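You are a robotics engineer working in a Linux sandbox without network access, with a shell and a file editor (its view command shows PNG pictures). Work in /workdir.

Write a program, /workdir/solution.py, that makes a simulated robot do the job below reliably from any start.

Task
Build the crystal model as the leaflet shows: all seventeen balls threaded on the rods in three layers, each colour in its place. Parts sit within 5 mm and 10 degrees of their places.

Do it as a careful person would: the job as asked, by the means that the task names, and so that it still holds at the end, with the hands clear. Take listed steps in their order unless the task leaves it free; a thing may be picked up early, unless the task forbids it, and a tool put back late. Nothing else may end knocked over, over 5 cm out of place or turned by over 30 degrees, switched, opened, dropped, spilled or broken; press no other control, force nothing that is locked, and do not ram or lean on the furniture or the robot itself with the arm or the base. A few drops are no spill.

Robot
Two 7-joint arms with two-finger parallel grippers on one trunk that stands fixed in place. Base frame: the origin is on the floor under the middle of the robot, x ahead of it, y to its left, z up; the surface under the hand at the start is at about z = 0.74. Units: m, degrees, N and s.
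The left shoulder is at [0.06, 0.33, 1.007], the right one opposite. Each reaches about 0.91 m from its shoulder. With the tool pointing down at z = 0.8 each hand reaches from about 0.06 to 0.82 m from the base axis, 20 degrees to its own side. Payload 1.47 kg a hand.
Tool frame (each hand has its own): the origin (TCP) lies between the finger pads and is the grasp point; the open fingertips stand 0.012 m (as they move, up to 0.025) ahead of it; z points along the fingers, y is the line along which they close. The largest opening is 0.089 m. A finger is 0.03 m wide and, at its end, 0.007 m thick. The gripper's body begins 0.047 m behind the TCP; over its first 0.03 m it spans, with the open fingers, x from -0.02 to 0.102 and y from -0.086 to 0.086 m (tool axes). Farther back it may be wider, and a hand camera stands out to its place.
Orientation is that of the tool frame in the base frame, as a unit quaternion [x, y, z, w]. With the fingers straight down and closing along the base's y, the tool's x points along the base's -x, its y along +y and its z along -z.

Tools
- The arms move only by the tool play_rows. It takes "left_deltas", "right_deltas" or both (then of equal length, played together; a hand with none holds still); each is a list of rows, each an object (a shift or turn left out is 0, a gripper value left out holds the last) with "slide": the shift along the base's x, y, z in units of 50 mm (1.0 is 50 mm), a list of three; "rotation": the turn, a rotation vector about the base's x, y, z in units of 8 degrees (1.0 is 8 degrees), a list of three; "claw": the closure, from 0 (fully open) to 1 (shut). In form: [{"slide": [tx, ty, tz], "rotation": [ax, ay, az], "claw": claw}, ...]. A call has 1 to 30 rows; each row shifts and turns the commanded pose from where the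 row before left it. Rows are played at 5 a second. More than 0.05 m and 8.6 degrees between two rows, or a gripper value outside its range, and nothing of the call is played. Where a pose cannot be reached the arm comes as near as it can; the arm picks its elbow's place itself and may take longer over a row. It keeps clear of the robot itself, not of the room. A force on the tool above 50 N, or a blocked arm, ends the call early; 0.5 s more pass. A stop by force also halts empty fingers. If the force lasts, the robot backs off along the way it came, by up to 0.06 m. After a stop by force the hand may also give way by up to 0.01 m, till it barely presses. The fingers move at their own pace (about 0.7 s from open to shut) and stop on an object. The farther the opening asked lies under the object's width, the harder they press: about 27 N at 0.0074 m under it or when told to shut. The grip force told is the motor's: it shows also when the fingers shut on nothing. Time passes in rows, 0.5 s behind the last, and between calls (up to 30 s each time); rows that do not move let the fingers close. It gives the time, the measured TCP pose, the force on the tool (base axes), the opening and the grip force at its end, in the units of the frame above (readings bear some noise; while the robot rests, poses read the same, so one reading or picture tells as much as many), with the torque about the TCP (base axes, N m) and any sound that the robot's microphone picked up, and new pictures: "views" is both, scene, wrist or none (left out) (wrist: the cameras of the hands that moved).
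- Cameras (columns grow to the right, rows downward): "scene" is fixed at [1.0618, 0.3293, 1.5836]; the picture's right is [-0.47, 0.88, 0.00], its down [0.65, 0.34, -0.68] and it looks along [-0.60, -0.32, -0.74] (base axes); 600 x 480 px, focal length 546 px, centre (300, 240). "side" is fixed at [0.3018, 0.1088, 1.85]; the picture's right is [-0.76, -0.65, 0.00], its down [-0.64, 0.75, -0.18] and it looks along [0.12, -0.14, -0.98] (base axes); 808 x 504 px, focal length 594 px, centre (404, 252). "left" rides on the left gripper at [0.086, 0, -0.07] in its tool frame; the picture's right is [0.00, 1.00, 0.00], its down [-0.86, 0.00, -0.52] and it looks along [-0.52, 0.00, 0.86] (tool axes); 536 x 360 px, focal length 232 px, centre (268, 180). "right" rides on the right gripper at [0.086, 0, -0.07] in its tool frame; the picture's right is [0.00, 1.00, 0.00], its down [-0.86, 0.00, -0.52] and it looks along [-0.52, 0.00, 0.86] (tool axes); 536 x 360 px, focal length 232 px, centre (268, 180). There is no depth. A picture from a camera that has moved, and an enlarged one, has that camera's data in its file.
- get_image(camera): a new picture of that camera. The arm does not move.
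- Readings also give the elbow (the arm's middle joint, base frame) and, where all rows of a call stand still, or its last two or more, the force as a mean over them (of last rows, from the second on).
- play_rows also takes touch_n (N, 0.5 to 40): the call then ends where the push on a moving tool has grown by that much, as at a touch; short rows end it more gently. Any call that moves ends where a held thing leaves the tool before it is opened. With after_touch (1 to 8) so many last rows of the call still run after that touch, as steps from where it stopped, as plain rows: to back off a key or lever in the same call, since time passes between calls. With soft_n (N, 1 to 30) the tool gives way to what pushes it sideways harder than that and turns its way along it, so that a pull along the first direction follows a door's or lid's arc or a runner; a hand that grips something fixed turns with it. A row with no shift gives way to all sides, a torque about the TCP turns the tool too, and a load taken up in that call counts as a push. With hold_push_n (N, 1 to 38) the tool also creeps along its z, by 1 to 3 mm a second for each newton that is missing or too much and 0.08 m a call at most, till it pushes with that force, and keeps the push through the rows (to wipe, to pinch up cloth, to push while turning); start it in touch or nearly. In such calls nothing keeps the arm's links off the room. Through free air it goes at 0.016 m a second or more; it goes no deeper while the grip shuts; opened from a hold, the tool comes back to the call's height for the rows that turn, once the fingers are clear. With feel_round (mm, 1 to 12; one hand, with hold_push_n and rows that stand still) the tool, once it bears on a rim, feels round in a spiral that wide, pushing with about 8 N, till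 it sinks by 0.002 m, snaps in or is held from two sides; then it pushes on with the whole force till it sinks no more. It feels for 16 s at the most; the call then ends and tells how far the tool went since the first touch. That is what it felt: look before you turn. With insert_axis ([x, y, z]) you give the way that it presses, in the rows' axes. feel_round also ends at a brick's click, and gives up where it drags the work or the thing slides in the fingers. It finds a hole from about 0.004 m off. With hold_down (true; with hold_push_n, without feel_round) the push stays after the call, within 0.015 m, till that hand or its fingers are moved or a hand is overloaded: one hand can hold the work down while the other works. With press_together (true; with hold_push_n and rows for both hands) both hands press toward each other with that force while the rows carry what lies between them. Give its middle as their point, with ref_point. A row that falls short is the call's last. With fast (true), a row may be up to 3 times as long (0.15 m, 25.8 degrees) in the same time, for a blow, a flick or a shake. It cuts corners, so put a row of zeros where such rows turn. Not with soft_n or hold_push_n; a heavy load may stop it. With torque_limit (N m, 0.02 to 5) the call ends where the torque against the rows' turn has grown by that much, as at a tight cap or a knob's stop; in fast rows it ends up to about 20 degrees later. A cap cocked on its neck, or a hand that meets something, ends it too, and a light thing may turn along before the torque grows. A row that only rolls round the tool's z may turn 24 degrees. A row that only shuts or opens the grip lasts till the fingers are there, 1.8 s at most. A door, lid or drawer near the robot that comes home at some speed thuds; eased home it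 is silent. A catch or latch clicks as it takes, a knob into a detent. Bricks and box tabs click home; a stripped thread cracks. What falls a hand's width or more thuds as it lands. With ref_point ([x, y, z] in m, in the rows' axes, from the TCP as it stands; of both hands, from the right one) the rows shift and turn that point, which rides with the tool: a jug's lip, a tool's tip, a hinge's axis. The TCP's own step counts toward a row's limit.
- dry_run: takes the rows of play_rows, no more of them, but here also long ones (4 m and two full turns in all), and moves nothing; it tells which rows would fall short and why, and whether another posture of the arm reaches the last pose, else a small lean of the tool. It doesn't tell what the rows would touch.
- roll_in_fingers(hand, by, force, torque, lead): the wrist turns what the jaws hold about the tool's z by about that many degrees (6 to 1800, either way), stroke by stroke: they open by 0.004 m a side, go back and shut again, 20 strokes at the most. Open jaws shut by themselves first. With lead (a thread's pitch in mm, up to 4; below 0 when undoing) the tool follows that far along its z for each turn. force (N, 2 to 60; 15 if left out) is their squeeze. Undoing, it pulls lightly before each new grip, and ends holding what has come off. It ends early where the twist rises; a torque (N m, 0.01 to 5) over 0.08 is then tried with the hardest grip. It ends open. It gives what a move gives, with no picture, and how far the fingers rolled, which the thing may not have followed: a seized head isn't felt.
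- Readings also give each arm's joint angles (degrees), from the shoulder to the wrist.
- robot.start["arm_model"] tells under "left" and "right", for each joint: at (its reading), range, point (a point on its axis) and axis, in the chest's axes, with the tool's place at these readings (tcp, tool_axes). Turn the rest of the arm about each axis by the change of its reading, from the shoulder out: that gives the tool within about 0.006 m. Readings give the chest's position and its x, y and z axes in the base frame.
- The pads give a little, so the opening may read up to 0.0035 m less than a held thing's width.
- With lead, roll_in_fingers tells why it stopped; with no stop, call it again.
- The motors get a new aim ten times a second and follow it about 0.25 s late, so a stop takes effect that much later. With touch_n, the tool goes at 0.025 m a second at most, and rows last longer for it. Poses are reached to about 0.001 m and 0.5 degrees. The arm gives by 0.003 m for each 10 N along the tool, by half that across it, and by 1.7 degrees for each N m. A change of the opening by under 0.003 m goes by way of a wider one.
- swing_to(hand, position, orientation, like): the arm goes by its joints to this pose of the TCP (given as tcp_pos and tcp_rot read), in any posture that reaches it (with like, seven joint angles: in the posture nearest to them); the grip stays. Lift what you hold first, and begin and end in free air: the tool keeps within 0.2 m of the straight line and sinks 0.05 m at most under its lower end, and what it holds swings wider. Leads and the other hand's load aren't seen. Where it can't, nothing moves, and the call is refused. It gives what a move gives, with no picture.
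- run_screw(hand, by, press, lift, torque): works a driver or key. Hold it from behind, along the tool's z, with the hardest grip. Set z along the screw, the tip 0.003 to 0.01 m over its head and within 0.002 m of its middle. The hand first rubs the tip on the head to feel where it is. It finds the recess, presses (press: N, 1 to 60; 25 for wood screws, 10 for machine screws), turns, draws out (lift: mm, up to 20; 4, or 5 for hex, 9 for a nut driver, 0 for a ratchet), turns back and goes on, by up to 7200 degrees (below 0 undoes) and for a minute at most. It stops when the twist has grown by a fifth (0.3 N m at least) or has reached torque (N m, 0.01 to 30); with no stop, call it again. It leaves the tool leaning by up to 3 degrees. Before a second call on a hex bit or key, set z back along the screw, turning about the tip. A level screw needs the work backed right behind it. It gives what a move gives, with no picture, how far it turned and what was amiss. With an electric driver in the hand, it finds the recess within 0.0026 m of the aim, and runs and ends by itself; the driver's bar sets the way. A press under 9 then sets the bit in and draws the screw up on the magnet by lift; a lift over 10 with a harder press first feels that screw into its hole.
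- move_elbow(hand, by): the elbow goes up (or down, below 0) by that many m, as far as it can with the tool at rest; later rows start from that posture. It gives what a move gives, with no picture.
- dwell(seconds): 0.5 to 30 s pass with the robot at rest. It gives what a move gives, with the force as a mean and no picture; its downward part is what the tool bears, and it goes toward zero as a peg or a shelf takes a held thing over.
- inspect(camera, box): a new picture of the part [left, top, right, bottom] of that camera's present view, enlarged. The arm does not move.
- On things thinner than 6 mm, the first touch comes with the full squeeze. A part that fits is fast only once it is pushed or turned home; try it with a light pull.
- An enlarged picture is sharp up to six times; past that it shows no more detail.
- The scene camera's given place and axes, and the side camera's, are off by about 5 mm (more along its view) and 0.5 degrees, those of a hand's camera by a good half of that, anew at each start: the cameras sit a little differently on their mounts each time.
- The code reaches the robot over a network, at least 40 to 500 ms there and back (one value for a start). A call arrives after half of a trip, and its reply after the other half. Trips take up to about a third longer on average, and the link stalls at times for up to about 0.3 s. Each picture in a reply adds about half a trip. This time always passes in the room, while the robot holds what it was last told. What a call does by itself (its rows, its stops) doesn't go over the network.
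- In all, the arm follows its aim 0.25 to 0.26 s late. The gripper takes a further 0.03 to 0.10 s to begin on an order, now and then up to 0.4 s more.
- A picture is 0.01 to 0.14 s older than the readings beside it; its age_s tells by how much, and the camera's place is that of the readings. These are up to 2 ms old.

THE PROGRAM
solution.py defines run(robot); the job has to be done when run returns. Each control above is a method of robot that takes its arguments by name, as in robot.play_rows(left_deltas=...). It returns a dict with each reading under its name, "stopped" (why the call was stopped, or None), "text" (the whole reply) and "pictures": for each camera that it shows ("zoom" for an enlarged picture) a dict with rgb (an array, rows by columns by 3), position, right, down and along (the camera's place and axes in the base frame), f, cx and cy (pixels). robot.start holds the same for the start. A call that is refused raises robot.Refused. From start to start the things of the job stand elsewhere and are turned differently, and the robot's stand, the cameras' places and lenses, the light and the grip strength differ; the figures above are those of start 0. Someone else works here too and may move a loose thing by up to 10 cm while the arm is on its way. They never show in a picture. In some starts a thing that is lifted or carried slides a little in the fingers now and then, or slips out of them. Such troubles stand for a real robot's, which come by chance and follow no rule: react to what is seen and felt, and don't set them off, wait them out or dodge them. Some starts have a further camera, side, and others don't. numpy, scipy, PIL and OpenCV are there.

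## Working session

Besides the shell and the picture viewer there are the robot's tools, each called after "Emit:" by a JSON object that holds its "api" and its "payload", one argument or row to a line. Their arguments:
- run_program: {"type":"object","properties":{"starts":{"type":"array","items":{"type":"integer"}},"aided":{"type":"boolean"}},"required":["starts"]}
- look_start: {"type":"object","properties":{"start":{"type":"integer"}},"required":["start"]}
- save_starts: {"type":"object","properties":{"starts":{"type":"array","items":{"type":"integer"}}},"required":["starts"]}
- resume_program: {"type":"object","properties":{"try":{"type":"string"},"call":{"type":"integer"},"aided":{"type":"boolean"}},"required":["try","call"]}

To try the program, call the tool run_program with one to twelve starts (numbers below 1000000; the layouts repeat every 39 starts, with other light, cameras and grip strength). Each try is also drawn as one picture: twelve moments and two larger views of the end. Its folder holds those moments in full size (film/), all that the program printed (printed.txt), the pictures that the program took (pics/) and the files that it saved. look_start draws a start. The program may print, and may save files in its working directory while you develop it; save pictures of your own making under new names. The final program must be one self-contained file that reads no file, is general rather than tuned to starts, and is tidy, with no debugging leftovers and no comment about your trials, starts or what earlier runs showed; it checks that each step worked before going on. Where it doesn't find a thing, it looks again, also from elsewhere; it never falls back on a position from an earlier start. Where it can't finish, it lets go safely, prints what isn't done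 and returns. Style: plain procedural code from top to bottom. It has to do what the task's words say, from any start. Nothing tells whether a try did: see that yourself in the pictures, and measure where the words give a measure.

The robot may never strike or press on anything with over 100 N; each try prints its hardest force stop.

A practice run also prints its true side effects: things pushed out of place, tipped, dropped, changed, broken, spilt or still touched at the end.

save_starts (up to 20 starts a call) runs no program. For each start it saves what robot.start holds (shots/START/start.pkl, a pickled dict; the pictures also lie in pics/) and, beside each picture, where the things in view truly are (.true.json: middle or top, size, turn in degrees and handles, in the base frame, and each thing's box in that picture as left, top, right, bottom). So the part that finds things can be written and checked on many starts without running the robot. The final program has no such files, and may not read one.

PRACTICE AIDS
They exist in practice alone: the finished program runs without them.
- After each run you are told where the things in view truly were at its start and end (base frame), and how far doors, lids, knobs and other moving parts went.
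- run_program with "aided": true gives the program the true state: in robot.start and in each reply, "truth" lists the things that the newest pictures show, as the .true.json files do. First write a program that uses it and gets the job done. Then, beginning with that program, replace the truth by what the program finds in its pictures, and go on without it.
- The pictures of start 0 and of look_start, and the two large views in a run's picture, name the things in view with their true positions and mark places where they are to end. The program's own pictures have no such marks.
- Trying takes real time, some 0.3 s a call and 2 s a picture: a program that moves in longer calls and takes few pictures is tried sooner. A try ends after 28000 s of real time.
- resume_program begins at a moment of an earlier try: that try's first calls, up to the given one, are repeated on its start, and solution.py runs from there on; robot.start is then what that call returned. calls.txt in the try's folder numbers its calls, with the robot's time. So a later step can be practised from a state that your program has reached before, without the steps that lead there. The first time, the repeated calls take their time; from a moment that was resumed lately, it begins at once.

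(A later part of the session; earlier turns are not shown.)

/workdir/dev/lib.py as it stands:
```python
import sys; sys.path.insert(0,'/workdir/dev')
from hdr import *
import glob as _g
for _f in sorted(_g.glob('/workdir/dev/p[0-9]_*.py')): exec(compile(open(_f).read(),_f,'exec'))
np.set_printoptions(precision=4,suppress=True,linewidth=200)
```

View /workdir/runs/013_start221/film.png

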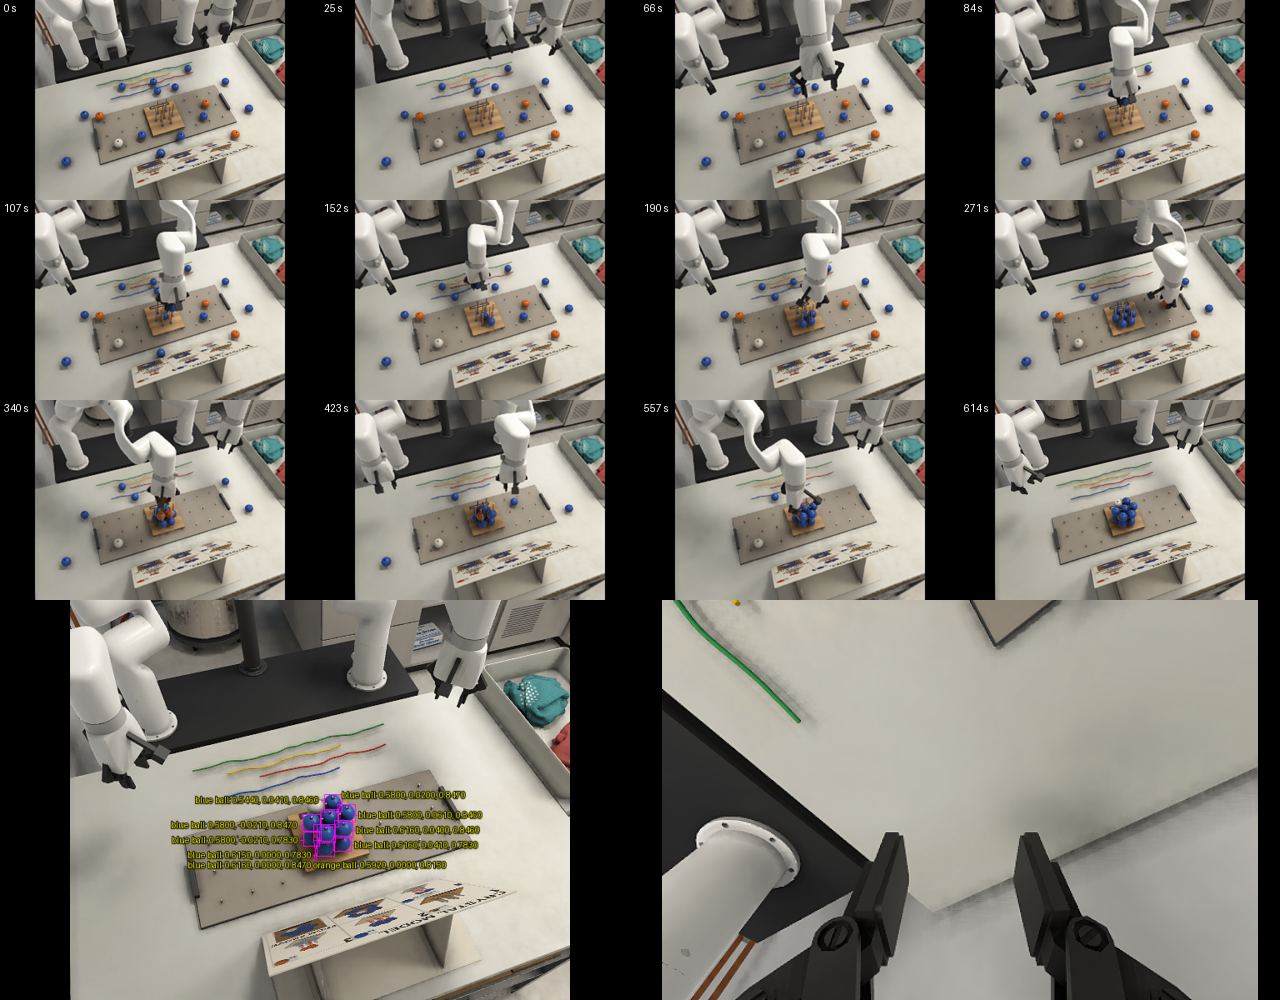

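```bash
cd /workdir && for r in runs/013_start*; do echo "== $r"; grep -n -E "FAILED|STOP|look False|threaded False" $r/log.txt | cut -c1-210; done
```

```text
== runs/013_start160
101: 116.5 p28     STOP right stopped in row 9 (right hand): TOUCH at [0.4675, -0.3784, 0.7744, 0.0, 0.0, 193.0] aim [0.4669, -0.3785, 0.7706, 0.0, 0.0, 193.0] F [0.0, 0.5, 0.4] w 0.0388
107: 120.9 p29   look False ('blue', [0.5866, -0.2425, 0.7677], [0.0, 0.0, 1.0], (0.79))
123: 145.2 p34     STOP right stopped in row 10 (right hand): TOUCH at [0.5944, -0.2776, 0.7794, 10.0, 1.0, 106.0] aim [0.595, -0.2779, 0.7757, 10.0, 1.0, 106.0] F [-0.7, 0.5, 0.8] w 0.0391
150: 191.1 p43     STOP right stopped in row 6 (right hand): TOUCH at [0.6315, 0.0095, 0.8983, -0.0, -2.0, 121.0] aim [0.6318, 0.0092, 0.8921, -0.0, -2.0, 121.0] F [-0.8, -0.8, 0.7] w 0.0392
255: 358.3 p79     STOP right stopped in row 7 (right hand): TOUCH at [0.6314, -0.0295, 0.9043, 1.0, 2.0, 248.0] aim [0.6309, -0.0296, 0.8984, 1.0, 1.0, 248.0] F [-0.6, 0.9, -0.1] w 0.0396
338: 489.2 p108     STOP right stopped in row 10 (right hand): TOUCH at [0.4671, -0.3817, 0.771, 3.0, 10.0, 163.0] aim [0.4664, -0.3815, 0.767, 2.0, 10.0, 163.0] F [0.5, -0.8, -0.2] w 0.0395
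== runs/013_start164
157: 207.2 p46   look False ('blue', [0.565, 0.2429, 0.7677], [0.0, 0.0, 1.0], (0.93))
255: 370.1 p82   plan left FAILED best inf
256: 370.1 p82 threaded False [0.6, 0.1, -0.1] [0.4, -0.4, 0.4]
260: 378.6 p82     STOP left stopped in row 9 (left hand): TOUCH at [0.5365, 0.2528, 0.7781, 17.0, -10.0, 232.0] aim [0.5371, 0.2527, 0.7745, 17.0, -10.0, 232.0] F [0.6, 0.7, 0.6] w 0.0396
289: 422.9 p92   plan right FAILED best inf
290: 422.9 p92 threaded False [-0.1, 0.1, 0.0] [0.1, 0.2, -0.4]
294: 432.1 p92     STOP right stopped in row 11 (right hand): TOUCH at [0.3642, -0.0396, 0.7706, 25.0, 13.0, 295.0] aim [0.3644, -0.0389, 0.7674, 25.0, 13.0, 295.0] F [0.2, 0.1, 0.2] w 0.0398
338: 502.8 p108     STOP right stopped in row 7 (right hand): TOUCH at [0.5442, 0.0421, 0.8977, 0.0, -0.0, 297.0] aim [0.5437, 0.0425, 0.8923, 0.0, -0.0, 297.0] F [-0.5, -0.8, 0.6] w 0.0392
347: 516.7 p111   look False ('white', [0.6587, -0.2427, 0.7677], [0.0, 0.0, 1.0], (0.4))
== runs/013_start172
115: 135.0 p33   plan right FAILED best inf
116: 135.0 p33 threaded False [0.3, 0.4, 0.2] [0.5, 0.0, -0.3]
121: 146.5 p33     STOP right stopped in row 11 (right hand): TOUCH at [0.4056, -0.0737, 0.7704, -30.0, -34.0, 136.0] aim [0.4042, -0.0751, 0.7669, -30.0, -34.0, 136.0] F [0.7, -0.7, -0.2] w 0.0393
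158: 199.3 p46   look False ('blue', [0.5934, -0.3268, 0.7677], [0.0, 0.0, 1.0], (0.84))
246: 334.8 p76   plan right FAILED best inf
247: 334.8 p76 threaded False [0.1, 0.5, 0.1] [0.1, 0.1, -0.3]
251: 343.1 p76     STOP right stopped in row 9 (right hand): TOUCH at [0.4602, -0.0798, 0.7684, 0.0, 0.0, 152.0] aim [0.4597, -0.0799, 0.765, 0.0, 0.0, 152.0] F [-0.9, -0.2, -0.9] w 0.0391
341: 483.9 p108   plan left FAILED best inf
342: 483.9 p108 threaded False [0.2, -0.1, -0.0] [-0.2, -0.3, 0.3]
346: 493.0 p108     STOP left stopped in row 9 (left hand): TOUCH at [0.4117, 0.0258, 0.7721, -9.0, 4.0, 79.0] aim [0.4119, 0.0278, 0.7678, -9.0, 3.0, 79.0] F [0.2, -0.9, 0.2] w 0.039
== runs/013_start212
117: 135.7 p34     STOP right stopped in row 6 (right hand): TOUCH at [0.6349, 0.0107, 0.9013, -2.0, -0.0, 161.0] aim [0.6334, 0.0109, 0.8949, -2.0, 0.0, 161.0] F [0.2, -1.1, 0.2] w 0.0395
119: 144.9 p35     STOP right stopped in row 7 (right hand): TOUCH at [0.6308, 0.0119, 0.901, -5.0, -8.0, 161.0] aim [0.6317, 0.0116, 0.893, -5.0, -8.0, 161.0] F [-0.6, 0.3, 0.3] w 0.0395
121: 149.5 p36     STOP right stopped in row 6 (right hand): TOUCH at [0.6336, 0.0103, 0.9031, -5.0, -8.0, 161.0] aim [0.6331, 0.0116, 0.8928, -5.0, -8.0, 161.0] F [0.5, -0.4, -0.6] w 0.0395
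155: 197.4 p49     STOP right stopped in row 7 (right hand): TOUCH at [0.5945, -0.0074, 0.8989, -0.0, 1.0, 291.0] aim [0.5941, -0.0073, 0.8929, -0.0, 1.0, 291.0] F [0.4, -0.9, -0.4] w 0.0392
312: 444.2 p102   look False ('white', [0.4206, -0.0669, 0.7595], [0.0, 0.0, 1.0], (0.4))
317: 446.3 p103   look False ('white', [0.3026, -0.0261, 0.7595], [0.0, 0.0, 1.0], (0.42))
== runs/013_start213
84: 104.6 p21   look False ('blue', [0.5556, 0.1434, 0.7673], [0.0, 0.0, 1.0], (0.87))
110: 151.8 p31   plan left FAILED best inf
111: 151.8 p31 threaded False [-0.2, 0.1, -0.0] [-0.1, 0.3, 0.1]
115: 161.7 p31     STOP left stopped in row 10 (left hand): TOUCH at [0.5548, 0.2595, 0.7803, -0.0, 28.0, 172.0] aim [0.5539, 0.2593, 0.7766, -0.0, 28.0, 172.0] F [0.3, 0.8, 1.1] w 0.0387
203: 339.5 p61   plan left FAILED best inf
204: 339.5 p61 threaded False [-0.4, -0.1, -0.0] [0.0, 0.1, 0.1]
208: 350.4 p61     STOP left stopped in row 11 (left hand): TOUCH at [0.409, 0.0174, 0.77, 7.0, -7.0, 218.0] aim [0.4089, 0.0187, 0.7664, 8.0, -6.0, 218.0] F [-0.3, -0.2, -0.1] w 0.0393
338: 613.4 p104     STOP left stopped in row 10 (left hand): TOUCH at [0.5493, 0.2596, 0.7776, 0.0, 20.0, 182.0] aim [0.5501, 0.2603, 0.7737, 0.0, 20.0, 182.0] F [0.2, 0.3, -0.2] w 0.0396
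== runs/013_start214
122: 144.5 p36   look False ('blue', [0.6303, 0.3123, 0.7665], [0.0, 0.0, 1.0], (0.93))
247: 335.2 p81   plan left FAILED best inf
248: 335.2 p81 threaded False [0.5, -0.0, 0.2] [0.1, -0.2, 0.4]
252: 345.2 p81     STOP left stopped in row 9 (left hand): TOUCH at [0.4634, 0.0785, 0.7705, -9.0, 5.0, 67.0] aim [0.4636, 0.0784, 0.7655, -9.0, 5.0, 67.0] F [-0.1, 0.4, -0.4] w 0.039
314: 437.7 p102     STOP right stopped in row 7 (right hand): TOUCH at [0.5955, 0.0914, 0.9004, -1.0, -13.0, 178.0] aim [0.5955, 0.091, 0.8945, -1.0, -13.0, 178.0] F [0.4, -1.7, -0.8] w 0.0396
== runs/013_start216
69:  64.7 p18   plan right FAILED best inf
70:  64.7 p18 threaded False [0.0, 0.0, 0.0] [-0.1, -0.6, -0.4]
74:  75.2 p18     STOP right stopped in row 12 (right hand): TOUCH at [0.4183, 0.0213, 0.7703, -1.0, 20.0, 185.0] aim [0.4184, 0.0205, 0.7674, -0.0, 20.0, 185.0] F [0.4, -0.4, 0.2] w 0.0387
129: 154.1 p38   plan right FAILED best inf
130: 154.1 p38 threaded False [0.4, 0.0, 0.1] [0.3, -0.5, -0.4]
134: 161.8 p38     STOP right stopped in row 11 (right hand): TOUCH at [0.6185, -0.1993, 0.7764, 0.0, -0.0, 153.0] aim [0.6182, -0.1999, 0.7736, 0.0, 0.0, 153.0] F [-0.6, 0.0, 0.4] w 0.0391
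140: 166.1 p39   look False ('blue', [0.4788, -0.2666, 0.7675], [0.0, 0.0, 1.0], (0.85))
317: 426.5 p99   plan right FAILED best inf
318: 426.5 p99 threaded False [0.5, -0.1, 0.1] [0.2, -0.4, -0.4]
322: 435.8 p99     STOP right stopped in row 11 (right hand): TOUCH at [0.4031, -0.0276, 0.7712, -6.0, -19.0, 171.0] aim [0.4028, -0.0281, 0.7679, -6.0, -19.0, 171.0] F [-0.9, 0.5, 0.6] w 0.0388
== runs/013_start217
== runs/013_start218
76:  88.8 p19     STOP right stopped in row 7 (right hand): TOUCH at [0.5808, -0.0295, 0.9038, 0.0, 0.0, 160.0] aim [0.5802, -0.0291, 0.8981, -0.0, -0.0, 160.0] F [-0.3, -0.6, -0.6] w 0.0399
106: 153.4 p29     STOP right stopped in row 12 (right hand): TOUCH at [0.3671, -0.0303, 0.7735, -0.0, 0.0, 175.0] aim [0.3668, -0.0301, 0.7696, 0.0, 0.0, 175.0] F [0.4, -0.4, 1.1] w 0.0386
133: 203.6 p37     STOP right stopped in row 11 (right hand): TOUCH at [0.4154, 0.071, 0.7749, 0.0, 0.0, 179.0] aim [0.4148, 0.0704, 0.7712, 0.0, 0.0, 179.0] F [0.1, -0.9, 1.7] w 0.039
147: 232.3 p41     STOP right stopped in row 7 (right hand): TOUCH at [0.5804, 0.0113, 0.8972, -2.0, -0.0, 123.0] aim [0.5802, 0.0115, 0.8922, -2.0, -1.0, 123.0] F [0.2, -0.5, -0.5] w 0.0396
241: 410.6 p76     STOP left stopped in row 7 (left hand): TOUCH at [0.5648, -0.0281, 0.9012, -1.0, 8.0, 194.0] aim [0.5644, -0.0281, 0.8964, -2.0, 8.0, 194.0] F [-0.7, 0.0, 0.3] w 0.0391
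302: 523.9 p96     STOP right stopped in row 7 (right hand): TOUCH at [0.5806, 0.0117, 0.8984, 1.0, -1.0, 293.0] aim [0.5803, 0.0116, 0.8924, 1.0, -1.0, 293.0] F [-1.0, 0.3, 0.1] w 0.0389
350: 608.7 p115   look False ('white', [0.4101, -0.1163, 0.7596], [0.0, 0.0, 1.0], (0.37))
== runs/013_start221
99: 127.5 p28   plan left FAILED best inf
100: 127.5 p28 threaded False [0.2, 0.0, 0.1] [-0.2, -0.3, 0.2]
104: 137.7 p28     STOP left stopped in row 9 (left hand): TOUCH at [0.421, -0.0796, 0.7702, 0.0, 20.0, 180.0] aim [0.4205, -0.0798, 0.766, 0.0, 20.0, 181.0] F [0.5, 0.4, 0.3] w 0.039
262: 416.1 p81     STOP left stopped in row 14 (left hand): the held thing left the tool; the commanded pose is now the measured one at [0.5644, 0.1356, 0.9007, 1.0, -1.0, 163.0] aim [0.615, -0.0009, 0.9126, 1.
263: 416.1 p81   went left FAILED at [0.5644, 0.1356, 0.9007] q [70.0, 27.0, -56.0, 106.0, 25.0, 59.0, -13.0]
264: 416.1 p81 threaded False [0.1, -0.0, 0.1] [-0.2, -0.6, 0.2]
290: 462.7 p93     STOP left stopped in row 9 (left hand): TOUCH at [0.5448, 0.2514, 0.7797, 9.0, 4.0, 102.0] aim [0.5445, 0.2518, 0.7758, 9.0, 4.0, 102.0] F [0.2, -0.5, -0.1] w 0.039
321: 519.2 p104     STOP left stopped in row 7 (left hand): TOUCH at [0.581, 0.0604, 0.8974, -1.0, -1.0, 123.0] aim [0.5799, 0.0607, 0.8923, -1.0, -1.0, 123.0] F [-0.8, 0.5, 0.3] w 0.0396
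== runs/013_start222
== runs/013_start223
98: 118.5 p28     STOP left stopped in row 7 (left hand): TOUCH at [0.6164, 0.0408, 0.9025, -29.0, 15.0, 63.0] aim [0.6164, 0.0412, 0.8973, -29.0, 15.0, 62.0] F [-1.4, -0.2, 0.6] w 0.0392
100: 127.9 p29     STOP left stopped in row 7 (left hand): TOUCH at [0.6166, 0.0406, 0.9026, -29.0, 15.0, 63.0] aim [0.6164, 0.0412, 0.8973, -29.0, 15.0, 62.0] F [-0.2, -0.3, -0.2] w 0.0392
102: 133.7 p30     STOP left stopped in row 7 (left hand): TOUCH at [0.6176, 0.0415, 0.9033, -30.0, 15.0, 63.0] aim [0.6179, 0.0412, 0.8973, -29.0, 15.0, 62.0] F [-0.6, -0.1, -0.3] w 0.0392
155: 225.2 p48   look False ('blue', [0.639, -0.1992, 0.7675], [0.0, 0.0, 1.0], (0.79))
189: 279.1 p59   look False ('orange', [0.663, -0.3431, 0.7595], [0.0, 0.0, 1.0], (0.89))
332: 536.9 p107   look False ('white', [0.5702, -0.1356, 0.7675], [0.0, 0.0, 1.0], (0.89))
```

```bash
cd /workdir && cat dev/calib.py | head -30; cat dev/mont.py; ls runs/013_start160/pics | head -40; sed -n 100,112p runs/013_start160/log.txt | cut -c1-200; sed -n 326,345p runs/013_start223/log.txt | cut -c1-200
```

```text
exec(open('/workdir/dev/lib.py').read())
import re,os
def logof(run):
    f=f'/workdir/runs/{run}/log.txt'
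    return open(f if os.path.exists(f) else f'/workdir/runs/{run}/printed.txt').read()
def pics(run): return [f for f in sorted(glob.glob(f'/workdir/runs/{run}/pics/*.png'),key=lambda f:int(os.path.basename(f).split('_')[0])) if not os.path.basename(f).startswith('000')]
def sightings(run):
    hand=None; S=[]; P=pics(run); k=0
    for l in logof(run).splitlines():
        m=re.search(r'(?:went|go) (left|right)',l)
        if m: hand=m[1]
        m=re.search(r'  base \[(.*?)\]',l)
        if m:
            cam=camera(loadpic(P[k])); k+=1
            fr=np.array(eval(m[1])); fr,_=match_base(cam,fr,0.015,0.07); d=fit_dots(cam,fr)
            S.append((hand,{k:v for k,v in cam.items() if k!='rgb'},d,fr))
    return S
if __name__=='__main__':
    D={r:sightings(r) for r in sys.argv[1:]}; pickle.dump(D,open('/workdir/tmp/sight.pkl','wb'))
import sys,cv2,numpy as np
def mont(files,cols,out,scale=1.0,labels=None):
    ims=[cv2.imread(f) if isinstance(f,str) else f for f in files]
    ims=[cv2.resize(i,None,fx=scale,fy=scale,interpolation=cv2.INTER_AREA if scale<1 else cv2.INTER_CUBIC) for i in ims]
    h=max(i.shape[0] for i in ims);w=max(i.shape[1] for i in ims)
    rows=(len(ims)+cols-1)//cols
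    M=np.zeros((rows*h,cols*w,3),np.uint8)
    for k,i in enumerate(ims):
        M[k//cols*h:k//cols*h+i.shape[0],k%cols*w:k%cols*w+i.shape[1]]=i
        if labels: cv2.putText(M,str(labels[k]),(k%cols*w+4,k//cols*h+16),0,0.55,(0,255,0),1,cv2.LINE_AA)
    cv2.imwrite(out,M)
if __name__=='__main__':
    import os
    f=sys.argv[4:]
    mont(f,int(sys.argv[2]),sys.argv[1],float(sys.argv[3]),[os.path.basename(x)[:-4] for x in f])
000_left.json
000_left.png
000_right.json
000_right.png
000_scene.json
000_scene.png
000_side.json
000_side.png
004_zoom.json
004_zoom.png
006_zoom.json
006_zoom.png
009_zoom.json
009_zoom.png
011_zoom.json
011_zoom.png
014_zoom.json
014_zoom.png
017_zoom.json
017_zoom.png
024_zoom.json
024_zoom.png
026_zoom.json
026_zoom.png
029_zoom.json
029_zoom.png
031_zoom.json
031_zoom.png
034_zoom.json
034_zoom.png
036_zoom.json
036_zoom.png
039_right.json
039_right.png
040_scene.json
040_scene.png
041_side.json
041_side.png
043_right.json
043_right.png
 111.5 p28   went right  at [0.4673, -0.3784, 0.8249] q [45.0, 4.0, -52.0, 140.0, 5.0, 38.0, -24.0]
 116.5 p28     STOP right stopped in row 9 (right hand): TOUCH at [0.4675, -0.3784, 0.7744, 0.0, 0.0, 193.0] aim [0.4669, -0.3785, 0.7706, 0.0, 0.0, 193.0] F [0.0, 0.5, 0.4] w 0.0388
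 116.5 p28     fingers 0.05 at [0.4675, -0.3784, 0.7744] F [0.0, 0.5, 0.4]
 118.7 p28 === step 2 blue [0.036, -0.02] known 15
 118.7 p28 choose ('blue', [0.5866, -0.2425, 0.7677], [0.0, 0.0, 1.0], (0.79)) right 0.33
 118.7 p28   plan right ([0.5866, -0.2425, 0.8272, 0.0, 0.0, 189.0], (0.33)) best 0.33
 120.9 p28   went right  at [0.5882, -0.2413, 0.8277] q [48.0, 29.0, -42.0, 111.0, 25.0, 50.0, -17.0]
 120.9 p29   look False ('blue', [0.5866, -0.2425, 0.7677], [0.0, 0.0, 1.0], (0.79))
 120.9 p29 === step 2 blue [0.036, -0.02] known 15
 120.9 p29 choose ('blue', [0.5928, -0.3229, 0.7677], [0.0, 0.0, 1.0], (0.9)) right 0.55
 120.9 p29   plan right ([0.5928, -0.3229, 0.8272, 0.0, 0.0, 101.0], (0.55)) best 0.55
 124.7 p29   went right  at [0.5929, -0.3248, 0.825] q [52.0, 38.0, -58.0, 110.0, 40.0, 55.0, 53.0]
 124.7 p31   look True ('blue', [0.5927, -0.3244, 0.7677], [0.07, -0.99, -0.11], (0.9))
 532.8 p105 threaded True [0.0, -0.1, -0.0] [0.1, 0.1, 0.1]
 532.8 p106 seated True
 532.8 p106 === step 16 white [-0.036, -0.02] known 4
 532.8 p106 choose ('white', [0.5702, -0.1356, 0.7675], [0.0, 0.0, 1.0], (0.89)) left 0.54
 532.8 p106   plan left ([0.5701, -0.1353, 0.8302, -11.0, -4.0, 108.0], (0.54)) best 0.54
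 536.9 p106   went left  at [0.5702, -0.1341, 0.8307] q [60.0, 48.0, -28.0, 77.0, 34.0, 52.0, -50.0]
 536.9 p107   look False ('white', [0.5702, -0.1356, 0.7675], [0.0, 0.0, 1.0], (0.89))
 536.9 p107 === step 16 white [-0.036, -0.02] known 3
 536.9 p107 choose ('white', [0.641, -0.1462, 0.7675], [0.0, 0.0, 1.0], (0.97)) left 0.54
 536.9 p107   plan left ([0.6407, -0.1454, 0.8308, -22.0, -8.0, 111.0], (0.54)) best 0.54
 539.3 p107   went left  at [0.6394, -0.1448, 0.8299] q [51.0, 54.0, -23.0, 69.0, 44.0, 46.0, -56.0]
 539.3 p109   look True ('white', [0.6421, -0.1476, 0.7675], [-0.84, -0.24, 0.49], (0.97))
 539.3 p109     swing None [0.6398, -0.1485, 0.7785, 16.0, -42.0, 201.0] [51.0, 54.0, -23.0, 69.0, 44.0, 46.0, -56.0]
 539.3 p109     swing None [0.6398, -0.1485, 0.7785, 16.0, -42.0, 201.0] [51.0, 54.0, -23.0, 69.0, 44.0, 46.0, -56.0]
 539.3 p109     swing 2 [0.6379, -0.1484, 0.7836, 7.0, -35.0, 11.0] [51.0, 54.0, -23.0, 69.0, 44.0, 46.0, -56.0]
 539.3 p109   plan left ([0.6379, -0.1484, 0.8336, 7.0, -35.0, 11.0], (1.64)) best 1.57
 547.8 p109   went left  at [0.6377, -0.1485, 0.833] q [58.0, 55.0, -20.0, 69.0, -22.0, 41.0, -105.0]
 547.8 p111   look True ('white', [0.6411, -0.1475, 0.7675], [-0.84, -0.23, 0.49], (0.97))
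 547.8 p111   plan left ([0.637, -0.1483, 0.8336, 7.0, -35.0, 11.0], (-0.28)) best -0.28
 553.3 p111     fingers 0.028 at [0.6369, -0.1483, 0.7836] F [-0.4, 0.5, -0.2]
```

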